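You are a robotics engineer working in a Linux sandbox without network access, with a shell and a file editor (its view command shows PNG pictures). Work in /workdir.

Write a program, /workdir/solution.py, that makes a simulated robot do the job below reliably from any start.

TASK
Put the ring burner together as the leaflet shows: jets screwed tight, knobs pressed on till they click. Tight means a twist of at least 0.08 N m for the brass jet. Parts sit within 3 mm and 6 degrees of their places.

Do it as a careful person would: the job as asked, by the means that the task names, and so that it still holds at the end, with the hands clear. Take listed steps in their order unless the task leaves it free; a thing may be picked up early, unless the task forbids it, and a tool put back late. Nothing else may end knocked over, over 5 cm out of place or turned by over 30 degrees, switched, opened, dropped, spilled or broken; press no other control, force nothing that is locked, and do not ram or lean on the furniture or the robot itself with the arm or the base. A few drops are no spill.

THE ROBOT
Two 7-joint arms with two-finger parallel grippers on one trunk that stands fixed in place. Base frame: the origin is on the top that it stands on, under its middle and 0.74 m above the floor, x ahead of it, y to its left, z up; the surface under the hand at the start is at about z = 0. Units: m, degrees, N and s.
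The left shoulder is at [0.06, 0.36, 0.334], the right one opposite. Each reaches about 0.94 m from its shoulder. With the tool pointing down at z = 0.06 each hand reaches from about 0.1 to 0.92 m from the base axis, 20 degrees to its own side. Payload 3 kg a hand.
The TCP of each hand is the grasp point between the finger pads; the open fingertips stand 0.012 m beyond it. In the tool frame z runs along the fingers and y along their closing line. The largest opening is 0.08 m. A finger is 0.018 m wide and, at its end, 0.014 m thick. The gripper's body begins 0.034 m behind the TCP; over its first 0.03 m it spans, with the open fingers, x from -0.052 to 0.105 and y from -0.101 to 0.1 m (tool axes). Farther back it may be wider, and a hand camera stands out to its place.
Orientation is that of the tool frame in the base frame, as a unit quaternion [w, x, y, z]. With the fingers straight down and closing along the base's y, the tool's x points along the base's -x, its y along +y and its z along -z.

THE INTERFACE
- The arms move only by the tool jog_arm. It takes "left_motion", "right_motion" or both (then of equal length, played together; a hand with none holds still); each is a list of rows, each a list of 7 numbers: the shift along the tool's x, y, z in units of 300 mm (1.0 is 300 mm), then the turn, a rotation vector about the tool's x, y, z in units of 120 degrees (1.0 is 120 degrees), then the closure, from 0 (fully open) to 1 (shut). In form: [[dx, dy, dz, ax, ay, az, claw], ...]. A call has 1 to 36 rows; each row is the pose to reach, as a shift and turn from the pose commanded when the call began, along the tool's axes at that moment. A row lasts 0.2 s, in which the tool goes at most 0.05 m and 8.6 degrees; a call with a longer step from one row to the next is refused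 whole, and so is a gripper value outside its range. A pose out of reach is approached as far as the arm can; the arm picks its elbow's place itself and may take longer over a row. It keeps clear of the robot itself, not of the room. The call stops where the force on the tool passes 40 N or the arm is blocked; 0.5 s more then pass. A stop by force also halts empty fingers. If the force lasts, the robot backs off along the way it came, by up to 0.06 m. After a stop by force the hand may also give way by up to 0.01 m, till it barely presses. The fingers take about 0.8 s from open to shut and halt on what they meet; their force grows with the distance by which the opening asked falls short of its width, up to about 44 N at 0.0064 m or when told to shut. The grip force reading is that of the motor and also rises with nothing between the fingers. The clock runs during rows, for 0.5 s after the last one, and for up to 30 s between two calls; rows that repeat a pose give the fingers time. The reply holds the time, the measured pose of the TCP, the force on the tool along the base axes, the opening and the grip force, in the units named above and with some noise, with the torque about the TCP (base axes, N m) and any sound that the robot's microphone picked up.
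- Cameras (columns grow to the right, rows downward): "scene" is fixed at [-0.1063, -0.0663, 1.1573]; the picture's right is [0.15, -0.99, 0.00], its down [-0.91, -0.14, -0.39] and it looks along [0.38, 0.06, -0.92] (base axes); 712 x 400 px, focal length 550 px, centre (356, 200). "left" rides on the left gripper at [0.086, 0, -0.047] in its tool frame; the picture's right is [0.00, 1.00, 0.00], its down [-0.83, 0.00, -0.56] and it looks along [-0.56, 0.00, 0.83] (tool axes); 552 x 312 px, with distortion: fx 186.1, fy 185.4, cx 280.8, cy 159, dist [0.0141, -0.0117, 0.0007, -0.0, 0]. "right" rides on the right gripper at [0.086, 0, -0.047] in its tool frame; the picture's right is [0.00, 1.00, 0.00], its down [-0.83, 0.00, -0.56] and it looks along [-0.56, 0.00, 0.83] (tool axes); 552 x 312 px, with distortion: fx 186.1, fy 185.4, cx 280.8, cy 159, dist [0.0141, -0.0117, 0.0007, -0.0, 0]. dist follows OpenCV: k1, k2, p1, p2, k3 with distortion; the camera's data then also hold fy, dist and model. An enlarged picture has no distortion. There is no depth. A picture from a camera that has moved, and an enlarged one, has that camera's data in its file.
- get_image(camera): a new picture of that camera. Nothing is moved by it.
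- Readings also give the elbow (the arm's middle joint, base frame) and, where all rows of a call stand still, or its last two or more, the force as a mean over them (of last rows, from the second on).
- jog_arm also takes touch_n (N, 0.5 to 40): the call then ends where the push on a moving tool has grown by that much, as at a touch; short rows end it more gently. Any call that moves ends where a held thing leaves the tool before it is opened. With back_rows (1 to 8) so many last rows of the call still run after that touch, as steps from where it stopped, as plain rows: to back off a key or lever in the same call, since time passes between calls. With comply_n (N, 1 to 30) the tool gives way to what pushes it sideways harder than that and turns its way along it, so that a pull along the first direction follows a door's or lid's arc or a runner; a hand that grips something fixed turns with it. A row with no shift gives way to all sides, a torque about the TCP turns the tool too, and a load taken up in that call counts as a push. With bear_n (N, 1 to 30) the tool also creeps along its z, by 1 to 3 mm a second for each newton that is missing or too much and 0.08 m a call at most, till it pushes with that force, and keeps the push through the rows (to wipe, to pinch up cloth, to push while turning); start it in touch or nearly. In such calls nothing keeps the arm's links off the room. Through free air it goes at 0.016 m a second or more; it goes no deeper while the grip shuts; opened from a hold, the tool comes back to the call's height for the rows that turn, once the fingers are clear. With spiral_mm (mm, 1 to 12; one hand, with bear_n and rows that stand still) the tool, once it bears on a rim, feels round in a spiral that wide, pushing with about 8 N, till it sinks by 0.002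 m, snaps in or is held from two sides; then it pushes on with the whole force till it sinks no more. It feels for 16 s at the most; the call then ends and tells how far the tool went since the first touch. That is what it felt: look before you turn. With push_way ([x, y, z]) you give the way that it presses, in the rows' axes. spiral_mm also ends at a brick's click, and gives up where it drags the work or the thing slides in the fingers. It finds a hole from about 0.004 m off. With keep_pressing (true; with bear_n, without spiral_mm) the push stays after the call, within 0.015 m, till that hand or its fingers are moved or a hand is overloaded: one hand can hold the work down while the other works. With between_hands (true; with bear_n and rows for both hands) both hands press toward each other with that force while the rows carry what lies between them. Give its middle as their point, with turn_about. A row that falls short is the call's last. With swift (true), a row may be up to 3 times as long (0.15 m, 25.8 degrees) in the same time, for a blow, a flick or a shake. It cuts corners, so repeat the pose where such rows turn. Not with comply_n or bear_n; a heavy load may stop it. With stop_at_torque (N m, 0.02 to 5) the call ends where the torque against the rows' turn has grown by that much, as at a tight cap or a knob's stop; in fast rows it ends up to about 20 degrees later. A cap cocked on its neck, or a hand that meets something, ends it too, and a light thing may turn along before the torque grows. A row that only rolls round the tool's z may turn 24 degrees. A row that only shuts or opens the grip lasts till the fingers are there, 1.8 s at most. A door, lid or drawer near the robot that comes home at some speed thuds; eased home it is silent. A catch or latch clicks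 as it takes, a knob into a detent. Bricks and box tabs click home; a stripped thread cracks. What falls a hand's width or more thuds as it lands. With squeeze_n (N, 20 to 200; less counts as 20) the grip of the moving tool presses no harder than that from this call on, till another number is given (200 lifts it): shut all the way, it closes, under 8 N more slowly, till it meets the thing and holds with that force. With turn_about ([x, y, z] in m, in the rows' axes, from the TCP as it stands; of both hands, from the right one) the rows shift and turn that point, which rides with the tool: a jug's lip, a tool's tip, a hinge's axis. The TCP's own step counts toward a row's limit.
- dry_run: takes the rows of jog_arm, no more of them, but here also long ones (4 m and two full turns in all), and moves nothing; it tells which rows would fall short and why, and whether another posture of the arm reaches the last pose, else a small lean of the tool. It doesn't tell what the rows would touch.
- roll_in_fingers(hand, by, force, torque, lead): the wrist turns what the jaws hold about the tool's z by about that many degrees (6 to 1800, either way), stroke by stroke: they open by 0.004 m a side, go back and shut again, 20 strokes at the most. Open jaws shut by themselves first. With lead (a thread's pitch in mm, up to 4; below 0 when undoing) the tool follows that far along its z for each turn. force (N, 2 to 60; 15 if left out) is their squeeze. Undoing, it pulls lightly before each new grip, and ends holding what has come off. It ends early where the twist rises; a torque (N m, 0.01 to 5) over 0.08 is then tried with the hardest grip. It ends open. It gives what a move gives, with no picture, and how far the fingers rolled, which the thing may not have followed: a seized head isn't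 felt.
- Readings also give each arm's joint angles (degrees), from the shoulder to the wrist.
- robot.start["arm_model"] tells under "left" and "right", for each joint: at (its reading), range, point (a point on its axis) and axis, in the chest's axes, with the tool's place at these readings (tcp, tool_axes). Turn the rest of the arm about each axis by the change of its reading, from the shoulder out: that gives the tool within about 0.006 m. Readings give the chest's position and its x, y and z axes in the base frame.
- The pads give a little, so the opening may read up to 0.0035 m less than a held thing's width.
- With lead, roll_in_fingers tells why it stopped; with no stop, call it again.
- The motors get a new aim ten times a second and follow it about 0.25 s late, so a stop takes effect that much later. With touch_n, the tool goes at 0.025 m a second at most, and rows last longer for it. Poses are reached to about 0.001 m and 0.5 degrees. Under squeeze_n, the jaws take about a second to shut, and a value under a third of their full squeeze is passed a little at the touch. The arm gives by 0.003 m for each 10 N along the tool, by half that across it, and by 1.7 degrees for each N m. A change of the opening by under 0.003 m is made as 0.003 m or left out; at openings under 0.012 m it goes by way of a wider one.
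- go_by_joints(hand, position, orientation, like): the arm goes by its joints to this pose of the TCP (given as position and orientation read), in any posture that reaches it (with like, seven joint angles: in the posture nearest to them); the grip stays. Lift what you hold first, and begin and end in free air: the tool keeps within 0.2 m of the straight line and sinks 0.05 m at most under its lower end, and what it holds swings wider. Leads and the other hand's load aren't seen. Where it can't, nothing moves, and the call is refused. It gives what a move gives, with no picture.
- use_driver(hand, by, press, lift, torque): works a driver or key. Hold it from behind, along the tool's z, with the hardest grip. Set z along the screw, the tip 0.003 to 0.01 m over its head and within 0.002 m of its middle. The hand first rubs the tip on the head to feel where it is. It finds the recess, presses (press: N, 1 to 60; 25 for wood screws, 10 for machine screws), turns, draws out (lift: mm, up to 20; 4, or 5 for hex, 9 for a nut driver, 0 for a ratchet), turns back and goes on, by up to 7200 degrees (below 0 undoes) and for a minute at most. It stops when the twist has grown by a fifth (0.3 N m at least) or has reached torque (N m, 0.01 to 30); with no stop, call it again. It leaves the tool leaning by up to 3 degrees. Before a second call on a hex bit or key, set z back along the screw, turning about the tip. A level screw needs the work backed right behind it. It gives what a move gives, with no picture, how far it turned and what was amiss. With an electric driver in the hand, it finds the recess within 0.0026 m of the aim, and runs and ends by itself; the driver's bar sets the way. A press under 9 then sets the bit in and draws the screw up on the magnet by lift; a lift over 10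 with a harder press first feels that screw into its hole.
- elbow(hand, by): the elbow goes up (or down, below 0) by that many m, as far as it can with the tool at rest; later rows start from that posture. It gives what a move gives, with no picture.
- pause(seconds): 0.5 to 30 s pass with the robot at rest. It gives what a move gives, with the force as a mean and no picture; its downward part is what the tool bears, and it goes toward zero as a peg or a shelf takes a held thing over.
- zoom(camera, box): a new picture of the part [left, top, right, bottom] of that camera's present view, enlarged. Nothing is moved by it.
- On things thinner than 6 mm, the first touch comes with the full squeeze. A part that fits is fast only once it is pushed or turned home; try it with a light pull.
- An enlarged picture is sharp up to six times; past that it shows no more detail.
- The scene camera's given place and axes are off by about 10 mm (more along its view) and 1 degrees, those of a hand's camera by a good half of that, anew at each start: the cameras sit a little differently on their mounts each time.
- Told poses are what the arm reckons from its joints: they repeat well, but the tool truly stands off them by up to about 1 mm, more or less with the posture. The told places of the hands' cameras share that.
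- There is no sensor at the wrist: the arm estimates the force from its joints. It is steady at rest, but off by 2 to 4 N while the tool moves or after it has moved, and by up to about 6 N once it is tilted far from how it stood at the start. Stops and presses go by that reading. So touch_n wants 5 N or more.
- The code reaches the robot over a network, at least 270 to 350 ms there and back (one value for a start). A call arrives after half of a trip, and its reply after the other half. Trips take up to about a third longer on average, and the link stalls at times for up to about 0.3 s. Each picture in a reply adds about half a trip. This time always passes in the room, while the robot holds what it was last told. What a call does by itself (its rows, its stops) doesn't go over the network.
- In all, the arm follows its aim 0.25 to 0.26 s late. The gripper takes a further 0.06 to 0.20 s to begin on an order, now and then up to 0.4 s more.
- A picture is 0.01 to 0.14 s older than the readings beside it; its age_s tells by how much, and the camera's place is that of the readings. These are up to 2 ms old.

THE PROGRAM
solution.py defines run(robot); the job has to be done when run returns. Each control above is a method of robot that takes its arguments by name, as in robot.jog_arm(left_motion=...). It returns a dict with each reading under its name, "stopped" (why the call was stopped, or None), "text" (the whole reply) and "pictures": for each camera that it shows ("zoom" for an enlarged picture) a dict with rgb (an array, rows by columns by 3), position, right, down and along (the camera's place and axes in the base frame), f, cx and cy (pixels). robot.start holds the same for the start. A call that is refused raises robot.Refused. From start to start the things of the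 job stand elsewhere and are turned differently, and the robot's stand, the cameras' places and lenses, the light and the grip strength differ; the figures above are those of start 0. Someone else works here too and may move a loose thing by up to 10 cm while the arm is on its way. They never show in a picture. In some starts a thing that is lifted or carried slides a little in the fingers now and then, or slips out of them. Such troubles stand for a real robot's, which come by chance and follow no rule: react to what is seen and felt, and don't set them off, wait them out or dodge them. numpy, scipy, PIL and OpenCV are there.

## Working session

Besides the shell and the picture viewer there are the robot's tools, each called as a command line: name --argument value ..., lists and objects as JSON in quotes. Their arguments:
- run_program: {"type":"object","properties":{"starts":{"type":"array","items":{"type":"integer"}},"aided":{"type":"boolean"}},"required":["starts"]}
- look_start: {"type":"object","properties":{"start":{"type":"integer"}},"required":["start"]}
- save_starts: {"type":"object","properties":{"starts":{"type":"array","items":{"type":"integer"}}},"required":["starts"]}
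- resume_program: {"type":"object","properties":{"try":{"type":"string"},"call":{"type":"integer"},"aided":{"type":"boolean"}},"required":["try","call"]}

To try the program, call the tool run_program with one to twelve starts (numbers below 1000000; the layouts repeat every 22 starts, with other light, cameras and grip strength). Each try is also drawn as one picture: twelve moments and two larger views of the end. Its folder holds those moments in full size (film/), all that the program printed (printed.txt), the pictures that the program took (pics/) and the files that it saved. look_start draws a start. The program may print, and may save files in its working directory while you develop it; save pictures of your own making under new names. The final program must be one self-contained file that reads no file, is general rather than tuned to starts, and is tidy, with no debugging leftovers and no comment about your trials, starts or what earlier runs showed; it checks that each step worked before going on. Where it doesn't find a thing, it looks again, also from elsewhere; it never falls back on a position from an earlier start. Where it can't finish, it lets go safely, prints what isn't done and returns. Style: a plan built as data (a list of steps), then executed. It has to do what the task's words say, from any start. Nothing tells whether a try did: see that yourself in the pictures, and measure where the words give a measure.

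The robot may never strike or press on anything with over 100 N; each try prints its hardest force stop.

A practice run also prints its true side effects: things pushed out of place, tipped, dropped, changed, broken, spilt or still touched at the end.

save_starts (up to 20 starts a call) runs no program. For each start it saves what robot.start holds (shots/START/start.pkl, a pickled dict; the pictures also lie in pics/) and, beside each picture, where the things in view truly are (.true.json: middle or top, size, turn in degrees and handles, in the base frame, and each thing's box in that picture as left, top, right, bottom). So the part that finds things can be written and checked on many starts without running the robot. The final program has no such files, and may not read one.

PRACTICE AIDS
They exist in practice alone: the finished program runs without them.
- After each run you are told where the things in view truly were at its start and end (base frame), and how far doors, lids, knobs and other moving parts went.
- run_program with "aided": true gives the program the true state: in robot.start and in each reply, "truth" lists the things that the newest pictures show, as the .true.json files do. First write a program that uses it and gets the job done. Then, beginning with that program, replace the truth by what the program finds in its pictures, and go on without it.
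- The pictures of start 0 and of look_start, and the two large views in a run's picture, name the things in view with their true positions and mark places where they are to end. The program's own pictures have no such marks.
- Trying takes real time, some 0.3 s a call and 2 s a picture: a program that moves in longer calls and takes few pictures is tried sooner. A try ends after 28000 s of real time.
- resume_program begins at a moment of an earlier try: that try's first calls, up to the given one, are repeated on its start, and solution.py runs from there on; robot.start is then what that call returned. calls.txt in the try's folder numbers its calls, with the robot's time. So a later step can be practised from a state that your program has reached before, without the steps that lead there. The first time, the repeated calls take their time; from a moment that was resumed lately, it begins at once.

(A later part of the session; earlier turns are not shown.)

```bash
cd /workdir; cat src/a_geometry.py src/b_shapes.py src/c_kinematics.py
```

```text
import itertools
from collections import Counter, namedtuple
from dataclasses import dataclass

import cv2
import numpy as np
from scipy.optimize import least_squares
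from scipy.spatial import cKDTree
from scipy.spatial.transform import Rotation

MM = 0.001
X, Y, Z = np.eye(3)


# ---------------------------------------------------------------- poses

def unit(v):
    return np.asarray(v, float) / (np.linalg.norm(v, axis=-1, keepdims=True) + 1e-12)


def spin(vector):
    """Rotation matrix of a rotation vector in radians."""
    return cv2.Rodrigues(np.asarray(vector, float))[0]


def turn(axis, degrees):
    return spin(unit(axis) * np.radians(degrees))


def spin_vector(R):
    return Rotation.from_matrix(R).as_rotvec()


def angle(a, b):
    return np.degrees(np.arccos(np.clip(unit(a) @ unit(b), -1, 1)))


def swing(a, b):
    """The shortest rotation that takes direction a to direction b."""
    axis = np.cross(a, b)
    if np.linalg.norm(axis) < 1e-9:
        axis = np.cross(a, X if abs(unit(a)[0]) < 0.9 else Y)
    return turn(axis, angle(a, b))


def pose(p=(0, 0, 0), R=None):
    T = np.eye(4)
    T[:3, 3] = p
    if R is not None:
        T[:3, :3] = R
    return T


def inverse(T):
    return pose(-T[:3, :3].T @ T[:3, 3], T[:3, :3].T)


def apply(T, points):
    return np.asarray(points, float) @ T[:3, :3].T + T[:3, 3]


def shifted(T, by):
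    return pose(T[:3, 3] + by, T[:3, :3])


def turned(T, R, about):
    return pose(about + R @ (T[:3, 3] - about), R @ T[:3, :3])


def apart(A, B):
    """Distance and angle in degrees between two poses."""
    return (np.linalg.norm(A[:3, 3] - B[:3, 3]),
            np.degrees(np.linalg.norm(spin_vector(A[:3, :3].T @ B[:3, :3]))))


def blend(A, B, shares):
    """Poses at these shares of the straight way from A to B."""
    vector = spin_vector(A[:3, :3].T @ B[:3, :3])
    return [pose(A[:3, 3] + s * (B[:3, 3] - A[:3, 3]), A[:3, :3] @ spin(s * vector)) for s in shares]


def between(A, B, step=20 * MM, step_degrees=8):
    """Evenly spaced poses from A (left out) to B."""
    distance, degrees = apart(A, B)
    count = int(max(1, np.ceil(distance / step), np.ceil(degrees / step_degrees)))
    return blend(A, B, np.arange(1, count + 1) / count)


def apply_all(poses, points):
    return points @ poses[:, :3, :3].transpose(0, 2, 1) + poses[:, None, :3, 3]


def pointing_down(yaw, tilt=0):
    """A tool orientation; at yaw 0 the camera is on the robot's side, and a positive tilt lifts it."""
    return turn(Z, yaw) @ turn(Y, 180 + tilt)


# ---------------------------------------------------------------- solids

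class Solid:
    """A flat outline (mm) swept into space, with its signed distance and its edges."""

    def __init__(self, outlines, at):
        self.outlines = [np.array(o, float) * MM for o in outlines]
        self.at = np.eye(4) if at is None else at
        self.back = inverse(self.at)
        corners = np.vstack(self.outlines)
        self.cell = max(0.2 * MM, np.ptp(corners, axis=0).max() / 500)
        self.low = corners.min(0) - 12 * MM
        self.high = corners.max(0) + 12 * MM
        columns, rows = np.ceil((self.high - self.low) / self.cell).astype(int) + 1
        mask = np.zeros((rows, columns), np.uint8)
        cv2.fillPoly(mask, [np.round((o - self.low) / self.cell * 16).astype(np.int32)
                            for o in self.filled()], 1, shift=4)
        outside, inside = (cv2.distanceTransform(m, cv2.DIST_L2, 5) for m in (1 - mask, mask))
        self.field = (outside - np.maximum(inside - 1, 0)) * self.cell

    def filled(self):
        return self.outlines

    def flat_distance(self, a, b):
        ca, cb = np.clip(a, self.low[0], self.high[0]), np.clip(b, self.low[1], self.high[1])
        near = self.field[((cb - self.low[1]) / self.cell + 0.5).astype(int),
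                          ((ca - self.low[0]) / self.cell + 0.5).astype(int)]
        return near + np.hypot(a - ca, b - cb)

    def sides(self):
        for outline in self.outlines:
            yield from zip(outline, np.roll(outline, -1, axis=0))


def line(a, b, step):
    count = max(1, int(round(np.linalg.norm(np.subtract(b, a)) / step)))
    s = (np.arange(count)[:, None] + 0.5) / count
    return a + s * np.subtract(b, a), np.tile(unit(np.subtract(b, a)), (count, 1))


def circle(radius, z, step):
    count = max(10, int(2 * np.pi * radius / step))
    t = np.arange(count) * 2 * np.pi / count
    return (np.c_[radius * np.cos(t), radius * np.sin(t), np.full(count, z)],
            np.c_[-np.sin(t), np.cos(t), np.zeros(count)])


def joined(pairs):
    return tuple(np.vstack(column) for column in zip(*pairs))


class Lathe(Solid):
    """A solid of revolution about z, from (radius, z) corners."""

    def __init__(self, profile, at=None):
        super().__init__([profile], at)

    def filled(self):
        outline = self.outlines[0].copy()
        outline[outline[:, 0] == 0, 0] = -12 * MM
        return [outline]

    def distance(self, p):
        return self.flat_distance(np.hypot(p[..., 0], p[..., 1]), p[..., 2])

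    def creases(self, step):
        return joined(circle(r, z, step) for r, z in self.outlines[0] if r > 0)

    def contours(self, eye, step):
        """The lines along which the view from the eye grazes the cones and cylinders."""
        found = []
        for (r0, z0), (r1, z1) in self.sides():
            if abs(z1 - z0) < step or r0 + r1 == 0:
                continue
            cosine = (r0 + (r1 - r0) * (eye[2] - z0) / (z1 - z0)) / (np.hypot(*eye[:2]) + 1e-9)
            if abs(cosine) < 1:
                for t in np.arctan2(eye[1], eye[0]) + np.arccos(cosine) * np.array([-1, 1]):
                    way = np.array([np.cos(t), np.sin(t), 0])
                    found.append(line(r0 * way + z0 * Z, r1 * way + z1 * Z, step))
        return found

    def skin(self, step):
        rings = [p for a, b in self.sides() for p in [a, *line(a, b, step)[0][1:]]]
        return np.vstack([circle(r, z, step)[0] for r, z in rings if r > 0])


class Prism(Solid):
    """Outlines in x and y (later ones are holes), drawn out between two heights."""

    def __init__(self, outlines, heights, at=None):
        super().__init__(outlines, at)
        self.heights = np.array(heights, float) * MM

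    def distance(self, p):
        flat = self.flat_distance(p[..., 0], p[..., 1])
        tall = np.abs(p[..., 2] - self.heights.mean()) - np.ptp(self.heights) / 2
        return np.minimum(np.maximum(flat, tall), 0) + np.hypot(np.maximum(flat, 0), np.maximum(tall, 0))

    def creases(self, step):
        found = [line(np.r_[a, z], np.r_[b, z], step) for a, b in self.sides() for z in self.heights]
        found += [line(np.r_[a, self.heights[0]], np.r_[a, self.heights[1]], step)
                  for outline in self.outlines if len(outline) < 16 for a in outline]
        return joined(found)

    def contours(self, eye, step):
        return []

    def skin(self, step):
        grid = np.stack(np.meshgrid(*map(np.arange, self.low, self.high, (step, step))), -1).reshape(-1, 2)
        face = grid[self.flat_distance(*grid.T) <= 0]
        rim = np.vstack([np.vstack([a, line(a, b, step)[0]]) for a, b in self.sides()])
        levels = np.linspace(*self.heights, int(np.ptp(self.heights) / step) + 2)
        return np.vstack([np.c_[face, np.full(len(face), z)] for z in self.heights]
                         + [np.c_[rim, np.full(len(rim), z)] for z in levels])


def rectangle(x0, x1, y0, y1):
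    return [(x0, y0), (x1, y0), (x1, y1), (x0, y1)]


def block(x0, x1, y0, y1, z0, z1, at=None):
    return Prism([rectangle(x0, x1, y0, y1)], (z0, z1), at)


def polygon(radius, count, x=0, y=0, phase=0):
    t = np.radians(phase) + np.arange(count) * 2 * np.pi / count
    return np.c_[x + radius * np.cos(t), y + radius * np.sin(t)]


def mm(x=0, y=0, z=0, R=None):
    return pose(np.array([x, y, z]) * MM, R)


class Shape:
    """A rigid union of solids, less the bores."""

    def __init__(self, solids, bores=(), step=1.5):
        self.solids, self.bores, self.step = list(solids), list(bores), step * MM
        self.creases = joined((apply(s.at, p), t @ s.at[:3, :3].T)
                              for s in self.solids + self.bores for p, t in [s.creases(self.step)])
        on_surface = np.abs(self.distance(self.creases[0])) < 0.8 * MM
        self.creases = tuple(column[on_surface] for column in self.creases)
        low, high = self.creases[0].min(0), self.creases[0].max(0)
        self.middle, self.half = (low + high) / 2, (high - low) / 2
        self.radius = np.linalg.norm(self.creases[0] - self.middle, axis=1).max()
        self.skins, self.sketches = {}, {}

    def distance(self, points):
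        distance = np.min([s.distance(apply(s.back, points)) for s in self.solids], axis=0)
        for bore in self.bores:
            distance = np.maximum(distance, -bore.distance(apply(bore.back, points)))
        return distance

    def skin(self, step=4 * MM):
        if step not in self.skins:
            self.skins[step] = np.vstack([apply(s.at, s.skin(step)) for s in self.solids])
        return self.skins[step]

    def hides(self, points, eye):
        """Which of the points this shape hides from the eye (all in its own frame)."""
        way = unit(eye - points)
        nearest = np.sum((self.middle - points) * way, axis=1)
        half = self.radius ** 2 - np.sum((points + nearest[:, None] * way - self.middle) ** 2, axis=1)
        half = np.sqrt(np.maximum(half, 0))
        gone = np.maximum(nearest - half, 0.8 * MM)
        end = np.minimum(nearest + half, np.linalg.norm(eye - points, axis=1) - 20 * MM)
        hidden = np.zeros(len(points), bool)
        live = np.flatnonzero(gone < end)
        while len(live):
            distance = self.distance(points[live] + gone[live, None] * way[live])
            hidden[live] = distance < -0.1 * MM
            gone[live] += np.maximum(distance, 0.4 * MM + 0.15 * np.minimum(gone[live], 15 * MM))
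            live = live[~hidden[live] & (gone[live] < end[live])]
        return hidden

    def edges(self, eye, thin=1):
        """Points and tangents of the edges that are seen from the eye."""
        found = [self.creases]
        for s in self.solids:
            found += [(apply(s.at, p), t @ s.at[:3, :3].T) for p, t in s.contours(apply(s.back, eye), self.step)]
        points, tangents = (column[::thin] for column in joined(found))
        seen = ~self.hides(points, eye)
        return points[seen], tangents[seen]

    def sketch(self, eye):
        """Fewer points of the edges, as seen from about the eye."""
        way = eye - self.middle
        key = (*np.round(5 * unit(way)), np.round(2 * np.log(np.linalg.norm(way))))
        if key not in self.sketches:
            self.sketches[key] = self.edges(self.middle + unit(key[:3]) * np.exp(key[3] / 2),
                                            thin=max(1, len(self.creases[0]) // 300))
        return self.sketches[key]
# ---------------------------------------------------------------- the parts (mm, standing on z = 0)

BOARD_TOP = 10 * MM
STUDS = [(0, 0), (0, -68), (0, 68)]
STEMS = [(-143, -34), (-143, 34)]
SOCKETS = [mm(R=turn(Z, bearing)) @ mm(112.4) for bearing in (-135, 135, -45, 45)]
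ON_EDGE = mm(R=turn(X, 90))


def lathe(*profile, step=1.5):
    return Shape([Lathe(profile)], step=step)


BOARD = Shape([block(-190, 150, -440, 440, -10, 0), block(-189, 149, -439, 439, -50, -1)], step=6)
LEAFLET = Shape([Prism([[(152, -10), (304, 253), (330, 253), (330, -10)]], (-213, 213), ON_EDGE)], step=30)
FITTINGS = Shape(
    [Lathe([(0, 19.7), (11.9, 19.7), (11.9, 26.2), (10.5, 28), (3.8, 28), (3.8, 36.2), (0, 36.2)], mm(*at))
     for at in STUDS]
    + [Prism([polygon(11.1, 6)], (27.9, 36), mm(*at)) for at in STEMS]
    + [Lathe([(0, 36), (3.9, 36), (3.9, 47), (2.9, 48), (0, 48)], mm(*at)) for at in STEMS]
    + [Lathe([(0, 54.3), (4.2, 54.3), (4.2, 87), (0, 87)], mm(-143.5, 0, 20.3) @ ON_EDGE)])
FRAME = Shape(
    [Lathe([(0, 0), (115, 0), (115, 14), (127.4, 14), (127.4, 19.7), (0, 19.7)]),
     block(-164.1, -115.5, -54.3, 54.3, 0, 27.9), *FITTINGS.solids]
    + [Prism([rectangle(-15.3, 15.3, -9.3, 9.3), rectangle(-12.4, 12.4, -6.4, 6.4)], (19.7, 62), at)
       for at in SOCKETS])

JET = lathe((4.5, 0), (8.35, 0), (8.35, 11.6), (8.35, 15.4), (3, 23.9), (0.7, 23.9), (0.7, 10), (4.5, 10), step=0.8)
TUBE = lathe((12.5, 0), (22, 0), (22, 3.2), (18, 3.2), (18, 54.4), (17, 55.4), (14, 55.4), (14, 61.5),
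             (12.5, 62.6), (9.3, 62.6), (9.3, 40), (12.5, 36))
COLLAR = lathe((19, 0), (21.8, 0), (21.8, 18), (19, 18))
CUP = lathe((14.7, 0), (28, 0), (28, 17.3), (25, 17.3), (24.1, 16.3), (24.1, 7), (16.2, 7), (14.7, 5.3))
CAP = lathe((0, 0), (23, 0), (23, 5), (28.1, 5), (28.1, 12.6), (21.5, 17.6), (0, 18))
KNOB = lathe((4, 0), (16.6, 0), (16.6, 13.3), (15.4, 13.3), (15.4, 19.8), (0, 21.5), (0, 12), (4, 12))
BURNER_RING = Shape(
    [Lathe([(46.7, 0), (89.8, 0), (89.8, 18), (86.5, 18), (86.5, 8), (49.9, 8), (49.9, 18), (46.7, 18)])],
    [Lathe([(0, -9), (14.6, -9), (14.6, 0), (14.6, 8), (14.6, 19), (0, 19)], mm(0, y)) for y in (-68, 68)], step=3)
FLAME_RING = lathe((50.5, 0), (86, 0), (86, 6), (90, 6), (90, 10), (84, 15.8), (52, 15.8), (46, 10),
                   (46, 6), (50.5, 6), step=3)
SUPPORT = Shape([Prism([[(-10.5, 0), (10.5, 0), (10.5, 86.6), (5.8, 92), (-52, 92), (-52, 82.4), (-10.5, 72.7)]],
                       (-4.8, 4.8), ON_EDGE)])
HOLDER = Shape([Prism([rectangle(-15.5, 15.5, -9.5, 9.5), rectangle(-11.5, 11.5, -6, 6)], (0, 22))])

# ---------------------------------------------------------------- the hand (mm, tool frame)

SIDEWAYS = mm(R=np.c_[Y, Z, X])
FINGER = Shape([Prism([[(0, 12), (13, 12), (15, 9), (15, -4), (26, -23), (26, -34), (0, -34)]], (-9, 9), SIDEWAYS)])
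PALM = Shape([Prism([[(-20, -34), (20, -34), (32, -70), (32, -100), (-32, -100), (-32, -70)]], (-102, 102), ON_EDGE),
              Prism([[(-26, -41), (-45, -41), (-52, -48), (-52, -86), (-26, -86)]], (-21, 21), ON_EDGE),
              Prism([[(66, -60), (90, -46), (99, -52), (105, -62), (75, -90), (30, -100), (30, -86)]],
                    (-14, 14), ON_EDGE)], step=5)
CAMERA = mm(86, 0, -47, np.c_[Y, (-0.8269, 0, -0.5624), (-0.5624, 0, 0.8269)])


def finger_places(gap):
    return [pose(side * gap / 2 * Y, turn(Z, 90 - 90 * side)) for side in (1, -1)]
# ---------------------------------------------------------------- kinematics

JOINT_OFFSETS = np.array([(0, 0, 0), (0, 0, 0), (0, 0, 0), (82.5, 0, 316), (-82.5, 0, 384), (0, 0, 0),
                          (-88, 0, 0)]) * MM
TOOL_LENGTH = 207 * MM
# Rods that cover the arm: link (-1 is the foot), both ends and radius in mm, number of balls.
RODS = [(-1, (0, 0, -290), (0, 0, -210), 72, 3), (-1, (-85, 0, -290), (-50, 0, -255), 70, 2),
        (0, (0, 0, -140), (0, -25, -70), 58, 2), (0, (0, -70, 0), (0, 70, 0), 58, 4),
        (1, (0, 25, 70), (0, 0, 210), 57, 4), (2, (50, 35, 265), (50, 35, 265), 57, 1),
        (3, (0, -58, 0), (0, 58, 0), 55, 3), (3, (-50, -35, 50), (-82.5, 0, 100), 57, 2),
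        (4, (0, 0, -240), (0, -10, -190), 55, 2), (4, (0, -45, -145), (0, -85, -50), 38, 4),
        (4, (0, 0, 0), (0, -80, 0), 50, 3), (5, (-45, 0, -10), (-45, 0, -10), 52, 1),
        (6, (0, 0, -42), (0, 0, 75), 47, 4), (6, (0, -72, 140), (0, 72, 140), 38, 5),
        (6, (-32, 0, 143), (55, 0, 128), 27, 3), (6, (88, 0, 147), (88, 0, 147), 20, 1),
        (6, (0, -45, 195), (0, 45, 195), 20, 4)]
BALL_LINK, BALL_AT, BALL_RADIUS = map(np.array, zip(*[
    (link, at * MM, radius * MM) for link, a, b, radius, count in RODS for at in np.linspace(a, b, count)]))
HAND_BALLS = (BALL_LINK == 6) & (BALL_AT[:, 2] > 0.1)
UPPER_BALLS = (BALL_LINK >= 0) & (BALL_LINK <= 4)
BALL_PAIRS = np.nonzero((BALL_LINK[:, None] - BALL_LINK >= 4) & (BALL_LINK < 2)
                        | HAND_BALLS[:, None] & (BALL_LINK >= 2) & (BALL_LINK <= 4))
# The turns of the wrist about the tool's axis, away from the shoulder's direction, at which postures are sought.
WRIST_TURNS = np.radians([0, 180, *np.outer((1, -1), (8, 16, 26, 38, 52, 68, 85, 105, 125, 145, 163)).ravel()])


def about(axis, radians):
    return Rotation.from_rotvec(np.multiply.outer(radians.ravel(), axis)).as_matrix().reshape(*radians.shape, 3, 3)


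class Linkage:
    """One arm's kinematics. Joint angles are in radians and count alike for both arms."""

    def __init__(self, model, chest):
        self.shoulder = np.array(chest) + model['point'][0]
        self.signs = np.where(np.arange(7) % 2, 1, np.sign(model['axis'][0][2]))
        self.low, self.high = np.sort(np.radians(model['range']) * self.signs[:, None], axis=1).T
        self.side = np.sign(self.shoulder[1])

    def frames(self, q):
        R = np.broadcast_to(np.eye(3), q.shape[:-1] + (3, 3))
        p = np.broadcast_to(self.shoulder, q.shape[:-1] + (3,))
        turns, places = [], []
        for joint, offset in enumerate(JOINT_OFFSETS):
            p = p + R @ offset
            a, b = (2, 0) if joint % 2 else (0, 1)
            cos, sin = np.cos(q[..., joint, None]), np.sin(q[..., joint, None])
            before, R = R, R.copy()
            R[..., a] = cos * before[..., a] + sin * before[..., b]
            R[..., b] = cos * before[..., b] - sin * before[..., a]
            turns.append(R)
            places.append(p)
        return np.stack(turns, -3), np.stack(places, -2)

    def tool(self, q):
        R, p = self.frames(q)
        T = np.tile(np.eye(4), q.shape[:-1] + (1, 1))
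        T[..., :3, :3], T[..., :3, 3] = R[..., 6, :, :], p[..., 6, :] + TOOL_LENGTH * R[..., 6, :, 2]
        return T

    def balls(self, q):
        R, p = self.frames(q)
        centres = p[..., BALL_LINK, :] + np.einsum('...bij,bj->...bi', R[..., BALL_LINK, :, :], BALL_AT)
        centres[..., BALL_LINK < 0, :] = self.shoulder + BALL_AT[BALL_LINK < 0]
        return centres

    def own_clearance(self, balls):
        a, b = BALL_PAIRS
        return (np.linalg.norm(balls[..., a, :] - balls[..., b, :], axis=-1) - BALL_RADIUS[a] - BALL_RADIUS[b]).min(-1)

    def play(self, q):
        """How far the nearest joint is from its stop, in degrees."""
        return np.degrees(np.minimum(q - self.low, self.high - q).min(-1))

    def follow(self, q, targets, rounds=6):
        """The postures nearest to q that reach the targets, and which of them do."""
        for _ in range(rounds):
            R, p = self.frames(q)
            tcp = p[:, 6] + TOOL_LENGTH * R[:, 6, :, 2]
            axes = np.stack([R[:, joint, :, 1 if joint % 2 else 2] for joint in range(7)], 1)
            J = np.concatenate([np.cross(axes, tcp[:, None] - p), 0.2 * axes], 2)
            error = np.c_[targets[:, :3, 3] - tcp, 0.2 * spin_vector(targets[:, :3, :3] @ R[:, 6].transpose(0, 2, 1))]
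            step = (J @ np.linalg.solve(J.transpose(0, 2, 1) @ J + 1e-4 * np.eye(6), error[..., None]))[..., 0]
            step /= np.maximum(1, np.abs(step).max(1, keepdims=True) / 0.4)
            q = np.clip(q + step, self.low, self.high)
        return q, np.linalg.norm(error, axis=1) < 0.5 * MM

    def trace(self, q, path):
        """The postures along a path of poses, or None where the arm can't follow it."""
        postures = [q]
        for target in path:
            q, reached = self.follow(postures[-1][None], target[None])
            if not reached[0]:
                return None
            postures.append(q[0])
        return np.array(postures)

    def postures(self, targets):
        """For each target a spread of postures, solved in closed form, and which of them reach it."""
        (upper_x, _, upper_z), (fore_x, _, fore_z) = JOINT_OFFSETS[3:5]
        upper, fore = np.linalg.norm(JOINT_OFFSETS[3:5], axis=1)
        R = targets[:, None, :3, :3]
        flange = np.einsum('nij,ni->nj', R[:, 0], targets[:, :3, 3] - self.shoulder) - TOOL_LENGTH * Z
        q7 = np.tile(np.pi - np.arctan2(flange[:, 1:2], flange[:, :1]) + WRIST_TURNS, 2)
        wrist = np.einsum('nkij,nj->nki', about(Z, q7), flange) - JOINT_OFFSETS[6]
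        bend = (np.sum(wrist ** 2, axis=2) - upper ** 2 - fore ** 2) / (2 * upper * fore)
        q4 = np.arctan2(upper_x, upper_z) - np.arctan2(fore_x, fore_z) + np.arccos(bend.clip(-1, 1))
        along = (fore_z + upper_x * np.sin(q4) + upper_z * np.cos(q4)) / np.hypot(wrist[..., 0], wrist[..., 2])
        q6 = np.repeat((1, -1), len(WRIST_TURNS)) * np.arccos(along.clip(-1, 1)) - np.arctan2(wrist[..., 0], wrist[..., 2])
        seen = np.einsum('nkij,nkj->nki', about(Y, q6), wrist)
        q5 = np.pi - np.arctan2(seen[..., 1], seen[..., 0])
        R = R @ about(Z, -q7) @ about(Y, -q6) @ about(Z, -q5) @ about(Y, -q4)
        q = np.stack([np.arctan2(R[..., 1, 2], R[..., 0, 2]), np.arccos(R[..., 2, 2].clip(-1, 1)),
                      np.arctan2(R[..., 2, 1], -R[..., 2, 0]), q4, q5, q6, q7], -1)
        q = np.hstack([q, q * (1, -1, 1, 1, 1, 1, 1) + (np.pi, 0, np.pi, 0, 0, 0, 0)])
        middle = (self.low + self.high) / 2
        q = middle + (q - middle + np.pi) % (2 * np.pi) - np.pi
        return q, np.tile((np.abs(bend) < 1) & (np.abs(along) < 1), 2)
```

```bash
cd /workdir; cat src/e_arm.py src/f_room.py
```

```text
# ---------------------------------------------------------------- one arm

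FULL_GAP = 80 * MM
PICTURE_SIZE, PICTURE_CENTRE, PICTURE_FOCUS = np.array([552, 312]), np.array([280.8, 159]), 186


class Setback(Exception):
    """A step did not come out as planned."""


class Refusal(Setback):
    """The robot refused a call and did not move."""


class Arm:
    """T is the tool's measured pose, aim its commanded one, and held_at a held part's pose in the tool's frame."""

    def __init__(self, robot, name):
        self.robot, self.name = robot, name
        self.links = Linkage(robot.start["arm_model"][name], robot.start["chest position"])
        self.mount = np.eye(4)
        self.held = self.held_at = self.held_width = None
        self.read(robot.start)
        self.closure = float(np.clip(1 - self.gap / FULL_GAP, 0, 1))

    def read(self, reply):
        w, *xyz = reply[f"{self.name}_orientation"]
        self.T = self.aim = pose(reply[f"{self.name}_position"], Rotation.from_quat([*xyz, w]).as_matrix())
        self.q = np.radians(reply[f"{self.name}_joint angles"]) * self.links.signs
        self.gap = reply[f"{self.name}_finger_gap"]
        self.force = np.array(reply[f"{self.name}_contact_force"])

    def call(self, control, goal=None, **arguments):
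        """Runs a control that should end at the goal, and watches over the held part."""
        gap = self.gap
        try:
            reply = getattr(self.robot, control)(**arguments)
        except self.robot.Refused as refusal:
            raise Refusal(f"{control} was refused: {refusal}") from None
        self.read(reply)
        if goal is not None and not reply["stopped"] and self.is_at(goal):
            self.aim = goal
        if self.held and ("left the tool" in (reply["stopped"] or "") or self.gap < gap - 6 * MM):
            lost, self.held = self.held, None
            raise Setback(f"the {lost.kind.name} slipped out of the fingers")
        return reply

    def is_at(self, goal):
        distance, degrees = apart(self.T, goal)
        return distance < 5 * MM and degrees < 3

    def require(self, goal, reply):
        if self.aim is not goal:
            raise Setback(f"the {self.name} arm did not arrive ({(reply['stopped'] or 'out of reach').split(' (the')[0]})")

    def motion(self, path):
        steps = [np.eye(4) if T is self.aim else inverse(self.aim) @ T for T in path]
        return {f"{self.name}_motion": [
            [*map(float, step[:3, 3] / 0.3), *map(float, np.degrees(spin_vector(step[:3, :3])) / 120), self.closure]
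            for step in steps]}

    def jog(self, path, **options):
        return self.call("jog_arm", None if "bear_n" in options else path[-1], **self.motion(path), **options)

    def can_reach(self, goal):
        return "fall short" not in self.robot.dry_run(**self.motion(between(self.aim, goal)))["text"]

    def glide(self, goal, step=30 * MM, step_degrees=5.0):
        """Moves along the straight way to the goal, easing in and out."""
        distance, degrees = apart(self.aim, goal)
        count = int(np.ceil(1.5 * max(distance / step, degrees / step_degrees, 0.1)))
        path = blend(self.aim, goal, (1 - np.cos(np.pi * np.arange(1, count + 1) / count)) / 2)
        for first in range(0, count, 36):
            self.require(path[first:first + 36][-1], self.jog(path[first:first + 36]))

    def creep(self, goal, step=5 * MM):
        """Moves slowly to the goal and stops at a touch; tells whether it got there."""
        self.jog(between(self.aim, goal, step, 2)[:36], touch_n=10)
        return apart(self.T, goal)[0] < 3 * MM

    def trim(self, goal):
        """Makes up for the sag under a load."""
        for _ in range(2):
            distance, degrees = apart(self.T, goal)
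            if distance > 0.9 * MM or degrees > 0.5:
                self.jog(blend(self.aim, goal @ inverse(self.T) @ self.aim, [0.8]))

    def bear(self, way, force, seconds, **options):
        """Pushes along a direction of the room with that force, for so long."""
        return self.jog([self.aim] * min(36, int(seconds / 0.2) + 1), bear_n=force,
                        push_way=(way @ self.aim[:3, :3]).tolist(), **options)

    def swing(self, q):
        """Moves straight in the joints' space into the posture q, in legs that keep the tool near a straight line."""
        poses = self.links.tool(np.linspace(self.q, q, 9))
        goal, way = poses[-1], poses[:, :3, 3]
        bulge = np.linalg.norm(way - np.linspace(way[0], way[-1], 9), axis=1).max()
        if bulge < 0.17 and way[:, 2].min() > way[[0, -1], 2].min() - 0.035:
            *xyz, w = map(float, Rotation.from_matrix(goal[:3, :3]).as_quat())
            try:
                return self.require(goal, self.call(
                    "go_by_joints", goal, hand=self.name, position=goal[:3, 3].tolist(), orientation=[w, *xyz],
                    like=np.degrees(q * self.links.signs).tolist()))
            except Refusal:
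                if np.abs(q - self.q).max() < 0.25:
                    return self.glide(goal, 15 * MM)
        self.swing((self.q + q) / 2)
        self.swing(q)

    def set_gap(self, gap):
        self.closure = float(np.clip(1 - gap / FULL_GAP, 0, 1))
        self.jog([self.aim])

    def pixels(self, points, T=None):
        """Where the points lie in the hand camera's whole picture with the tool at T."""
        seen = apply(inverse((self.T if T is None else T) @ CAMERA @ self.mount), points)
        return PICTURE_CENTRE + PICTURE_FOCUS * seen[..., :2] / np.maximum(seen[..., 2:], 10 * MM)

    def look(self, points, border):
        """An enlarged picture that takes in the points and a border around them."""
        around = np.reshape(points, (-1, 1, 3)) + border * np.vstack([np.eye(3), -np.eye(3)])
        pixels = np.clip(self.pixels(around.reshape(-1, 3)), 0, PICTURE_SIZE)
        half = PICTURE_SIZE / 2 * max(1 / 6, *np.ptp(pixels, axis=0) / PICTURE_SIZE)
        middle = np.clip((pixels.min(0) + pixels.max(0)) / 2, half, PICTURE_SIZE - half)
        box = [int(round(edge)) for edge in (*middle - half, *middle + half)]
        return View(self.robot.zoom(camera=self.name, box=box)["pictures"]["zoom"], self)
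# ---------------------------------------------------------------- keeping clear

FAR = 40 * MM
TRAVEL_HEIGHT = 0.17
ANY_SWAY = 90
# Joint moves that leave a downward tool's orientation about as it is.
LEVEL_MOVES = np.array([(1, 0, 0, 0, 0, 0, 1), (0, 1, 0, -1, 0, 0, 0), (0, 0, 0, 1, 0, -1, 0)])
WALL = Shape([block(705, 900, -1500, 1500, 0, 1500), block(640, 900, 480, 1500, 70, 260)], step=100)
UNSEEN = Shape([Prism([[(520, 0), (680, 280), (800, 280), (800, 0)]], (-700, 700), ON_EDGE)], step=100)
POLE = Shape([block(-100, 92, -28, 28, 60, 128), Lathe([(0, 0), (48, 0), (48, 110), (28, 110), (28, 950), (0, 950)])],
             step=30)
FOOT = Shape([Prism([[(74, -40), (74, 40), (25, 97), (-20, 97), (-155, 75), (-155, -75), (-20, -97), (25, -97)]],
                    (0, 18)), Lathe([(0, 0), (70, 0), (58, 100), (56, 200), (0, 200)])], step=20)


def clearance(points, bodies, radii=0.0):
    """The least distance, up to FAR, from each set of points or balls to the placed shapes."""
    sets = points.reshape(-1, *points.shape[-2:])
    radii, gaps = np.broadcast_to(radii, sets.shape[1]), np.full(len(sets), FAR)
    axes = np.ascontiguousarray(sets.transpose(2, 0, 1))
    low, high = axes.min(2), axes.max(2)
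    for shape, T in bodies:
        middle = apply(T, shape.middle)[:, None]
        reach = (np.abs(T[:3, :3]) @ shape.half + radii.max() + FAR)[:, None]
        rows = np.flatnonzero(((low < middle + reach) & (high > middle - reach)).all(0))
        if len(rows):
            row, point = np.nonzero((np.abs(axes[:, rows] - middle[..., None]) < reach[..., None]).all(0))
            np.minimum.at(gaps, rows[row], shape.distance(apply(inverse(T), sets[rows[row], point])) - radii[point])
    return gaps.reshape(points.shape[:-2])


def finger_points(gap):
    return np.vstack([apply(T, FINGER.skin(3.5 * MM)) for T in finger_places(gap)])


def finger_corners(gap):
    return np.array(list(itertools.product((-9 * MM, 9 * MM), (-gap / 2, gap / 2), (12 * MM,))))


@dataclass(eq=False)
class Thing:
    """A part; it has no pose while it is held or lost."""
    kind: "Kind"
    T: np.ndarray
    fitted: bool = False


class Room:
    """The two arms among everything that they must not hit."""

    def __init__(self, robot):
        self.arms = [Arm(robot, "left"), Arm(robot, "right")]
        self.fixtures = [(WALL, np.eye(4)), (POLE, np.eye(4))]
        self.fixtures += [(FOOT, pose(arm.links.shoulder * (1, 1, 0))) for arm in self.arms]
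        self.board = self.frame = None
        self.holders, self.things = [], []
        self.shunned = []

    def other(self, arm):
        return self.arms[arm is self.arms[0]]

    def bodies(self, *left_out):
        if self.frame is None:
            return self.fixtures + [(UNSEEN, np.eye(4))]
        return (self.fixtures + [(LEAFLET, self.board), (BOARD, self.board)] + [(FRAME, self.frame)][FRAME in left_out:]
                + [(HOLDER, T) for T in self.holders]
                + [(thing.kind.shape, thing.T) for thing in self.things if thing.T is not None and thing not in left_out])

    @staticmethod
    def parked(arm):
        return np.radians([75 * arm.links.side, 0, 0, 130, 0, 50, 0])

    def arm_clearance(self, arm, q, beside=None):
        """How far the links keep from the room, from each other and from the other arm in the posture beside."""
        balls = arm.links.balls(q)
        moving = BALL_LINK >= 1
        links = moving & ~HAND_BALLS
        other = self.other(arm)
        others = other.links.balls(self.parked(other) if beside is None else beside)
        across = np.linalg.norm(balls[:, moving, None] - others, axis=-1) - BALL_RADIUS[moving, None] - BALL_RADIUS
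        return np.min([arm.links.own_clearance(balls), across.min((1, 2)) - 10 * MM,
                       clearance(balls[:, links], self.bodies(), BALL_RADIUS[links]),
                       (balls[:, links, 2] - BALL_RADIUS[links]).min(1) - 20 * MM], axis=0)

    def postures(self, arm, targets):
        """The easiest posture for each target and its cost, which is infinite where there is none."""
        q, reached = arm.links.postures(targets)
        play, stretch = arm.links.play(q), np.maximum(1.5 - q[..., 3], 0)
        twist = np.abs(q[..., [2, 4]]).sum(2) + 0.2 * np.abs(q[..., 6] - (arm.links.low[6] + arm.links.high[6]) / 2)
        ease = np.where(reached & (play > 4) & (stretch < 0.7), twist + 8 * stretch + 3 * np.maximum(1 - play / 20, 0), np.inf)
        ranks, costs = ease.argsort(1).argsort(1), np.full(ease.shape, np.inf)
        for first, last in (0, 1), (1, 5), (5, 24):
            tried = (ranks >= first) & (ranks < last) & (ease < costs.min(1, keepdims=True))
            if tried.any():
                room = self.arm_clearance(arm, q[tried])
                costs[tried] = np.where(room > 8 * MM, ease[tried] + 3 * (1 - room / FAR), np.inf)
        return q[np.arange(len(q)), costs.argmin(1)], costs.min(1)

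    def passage(self, arm):
        load = (arm.held.kind, arm.held_at) if arm.held else ()
        return Passage(self, arm, self.bodies(), arm.gap, *load, beside=self.other(arm).q)

    def rise(self, arm):
        q = self.passage(arm).raised(arm.q)
        if q is None:
            raise Setback(f"the {arm.name} arm has no room to rise")
        if q is not arm.q:
            arm.glide(arm.links.tool(q))

    def cross(self, arm, q):
        """Takes the raised arm over everything and down into the posture q."""
        passage = self.passage(arm)
        stops = passage.route(arm.q, q)
        if stops is None:
            legs = passage.route(arm.q, self.parked(arm)), passage.route(self.parked(arm), q)
            if None in legs:
                raise Setback(f"the {arm.name} arm finds no clear way")
            stops = legs[0] + legs[1]
        for stop in stops:
            arm.swing(stop)
        if stops[-1] is not q:
            arm.glide(arm.links.tool(q), 20 * MM)

    def travel(self, arm, q, gap=None):
        """Takes the arm to the posture q, with the other one out of the way; empty fingers go to the gap."""
        other = self.other(arm)
        if np.abs(other.q - self.parked(other)).max() > 0.1:
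            self.rise(other)
            self.cross(other, self.parked(other))
        regrip = gap is not None and abs(gap - arm.gap) > 2 * MM
        if np.abs(q - arm.q).max() < 0.35 and not regrip:
            if self.passage(arm).straight(arm.q, arm.links.tool(q)) is not None:
                return arm.glide(arm.links.tool(q), 15 * MM)
        self.rise(arm)
        if regrip:
            arm.set_gap(gap)
        self.cross(arm, q)

    def station(self, arm, eye, points):
        """Brings the hand camera to the eye point, turned so that it sees the points past the fingers."""
        turns = [pointing_down(yaw, tilt) for yaw in range(0, 360, 15) for tilt in (-35, -25, -15, 0, 15, 30)]
        poses = np.array([pose(eye - R @ CAMERA[:3, 3], R) for R in turns])
        spread = np.array([np.abs((arm.pixels(points, T) - (280, 120)) / (260, 120)).max() for T in poses])
        poses, spread = poses[np.argsort(spread)[:48]], np.sort(spread)[:48]
        q, costs = self.postures(arm, poses)
        costs += 6 * spread
        costs[clearance(apply_all(poses, self.passage(arm).points), self.bodies()) < 20 * MM] = np.inf
        if not np.isfinite(costs.min()):
            raise Setback(f"the {arm.name} camera can't get there")
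        self.travel(arm, q[costs.argmin()], FULL_GAP)


class Passage:
    """Ways for one arm past the bodies, with its fingers at the gap and maybe a part of some kind between them."""

    def __init__(self, room, arm, bodies, gap, kind=None, held_at=None, beside=None):
        self.room, self.arm, self.links, self.bodies, self.beside = room, arm, arm.links, bodies, beside
        load = [apply(held_at, kind.shape.skin()[::2])] if kind else []
        self.points = np.vstack([PALM.skin(10 * MM), finger_points(gap)[::2], *load])
        self.sway = kind.sway if kind else ANY_SWAY

    def leeway(self, q, thin=1):
        """For each posture how far the links and the hand keep from things, and the hand from the table."""
        hand = apply_all(self.links.tool(q), self.points[::thin])
        return np.c_[self.room.arm_clearance(self.arm, q, self.beside), clearance(hand, self.bodies),
                     hand[..., 2].min(1) - TRAVEL_HEIGHT + 45 * MM]

    def tilts(self, q):
        return np.degrees(np.arccos(np.clip(-self.links.tool(q)[:, 2, 2], -1, 1)))

    def straight(self, q, goal):
        """The posture in which a straight move from q to the goal ends, or None where that way isn't clear."""
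        postures = self.links.trace(q, between(self.links.tool(q), goal, 15 * MM))
        if postures is None or self.links.play(postures[1:]).min() < 2:
            return None
        leeway = self.leeway(postures)[:, :2]
        return postures[-1] if np.all(leeway > np.minimum(leeway[0], 8 * MM) - 3 * MM) else None

    def raised(self, q):
        """The posture at or near travelling height that a straight move from q leads to, or None."""
        T = self.links.tool(q)
        outward = unit((T[:3, 3] - self.links.shoulder) * (1, 1, 0))
        for less, lean in itertools.product((0, 40 * MM), (0, 0.3, -0.3, 0.7)):
            rise = TRAVEL_HEIGHT - less - apply(T, self.points)[:, 2].min()
            end = q if rise < 5 * MM else self.straight(q, shifted(T, rise * (Z + lean * outward)))
            if end is not None:
                return end
        return None

    def route(self, start, end):
        """Postures to swing through from over the posture start to over the posture end, or None."""
        start, end = self.raised(start), self.raised(end)
        if start is None or end is None:
            return None
        ends = np.array([start, end])
        spare, steepest = self.leeway(ends, 3), self.tilts(ends).max() + self.sway

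        def free(q):
            needed = (spare - 3 * MM + 15 * MM * np.abs(q[:, None] - ends).max(2, keepdims=True)).min(1)
            return ((self.leeway(q, 3) > np.minimum(needed, 20 * MM)).all(1) & (self.tilts(q) < steepest)
                    & (self.links.play(q) > 1))

        def linked(a, b):
            return bool(free(np.linspace(a, b, int(np.degrees(np.abs(b - a).max()) / 4) + 3)[1:-1]).all())

        if linked(start, end):
            return [end]
        chance, count = np.random.default_rng(len(self.room.shunned)), 400
        shares = chance.uniform(-0.1, 1.1, (count, 1)) + chance.normal(0, 0.15, (count, 7))
        stops = start + (end - start) * shares.clip(0, 1)
        stops[:, 1:6] += chance.uniform(0, 1.2, (count, 1)).clip(0, 1) * (Room.parked(self.arm) - stops)[:, 1:6]
        stops += chance.normal(0, 0.2, (count, len(LEVEL_MOVES))) @ LEVEL_MOVES
        stops = stops[free(stops)]
        firsts, lasts = [], []
        for stop in stops[np.argsort(np.linalg.norm(stops[:, None] - ends, axis=2).sum(1))][::2][:120]:
            first, last = linked(start, stop), linked(stop, end)
            if first and last:
                return [stop, end]
            firsts, lasts = firsts + [stop] * first, lasts + [stop] * last
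        return next(([a, b, end] for a, b in itertools.product(firsts[::3][:12], lasts[::3][:12]) if linked(a, b)), None)
```

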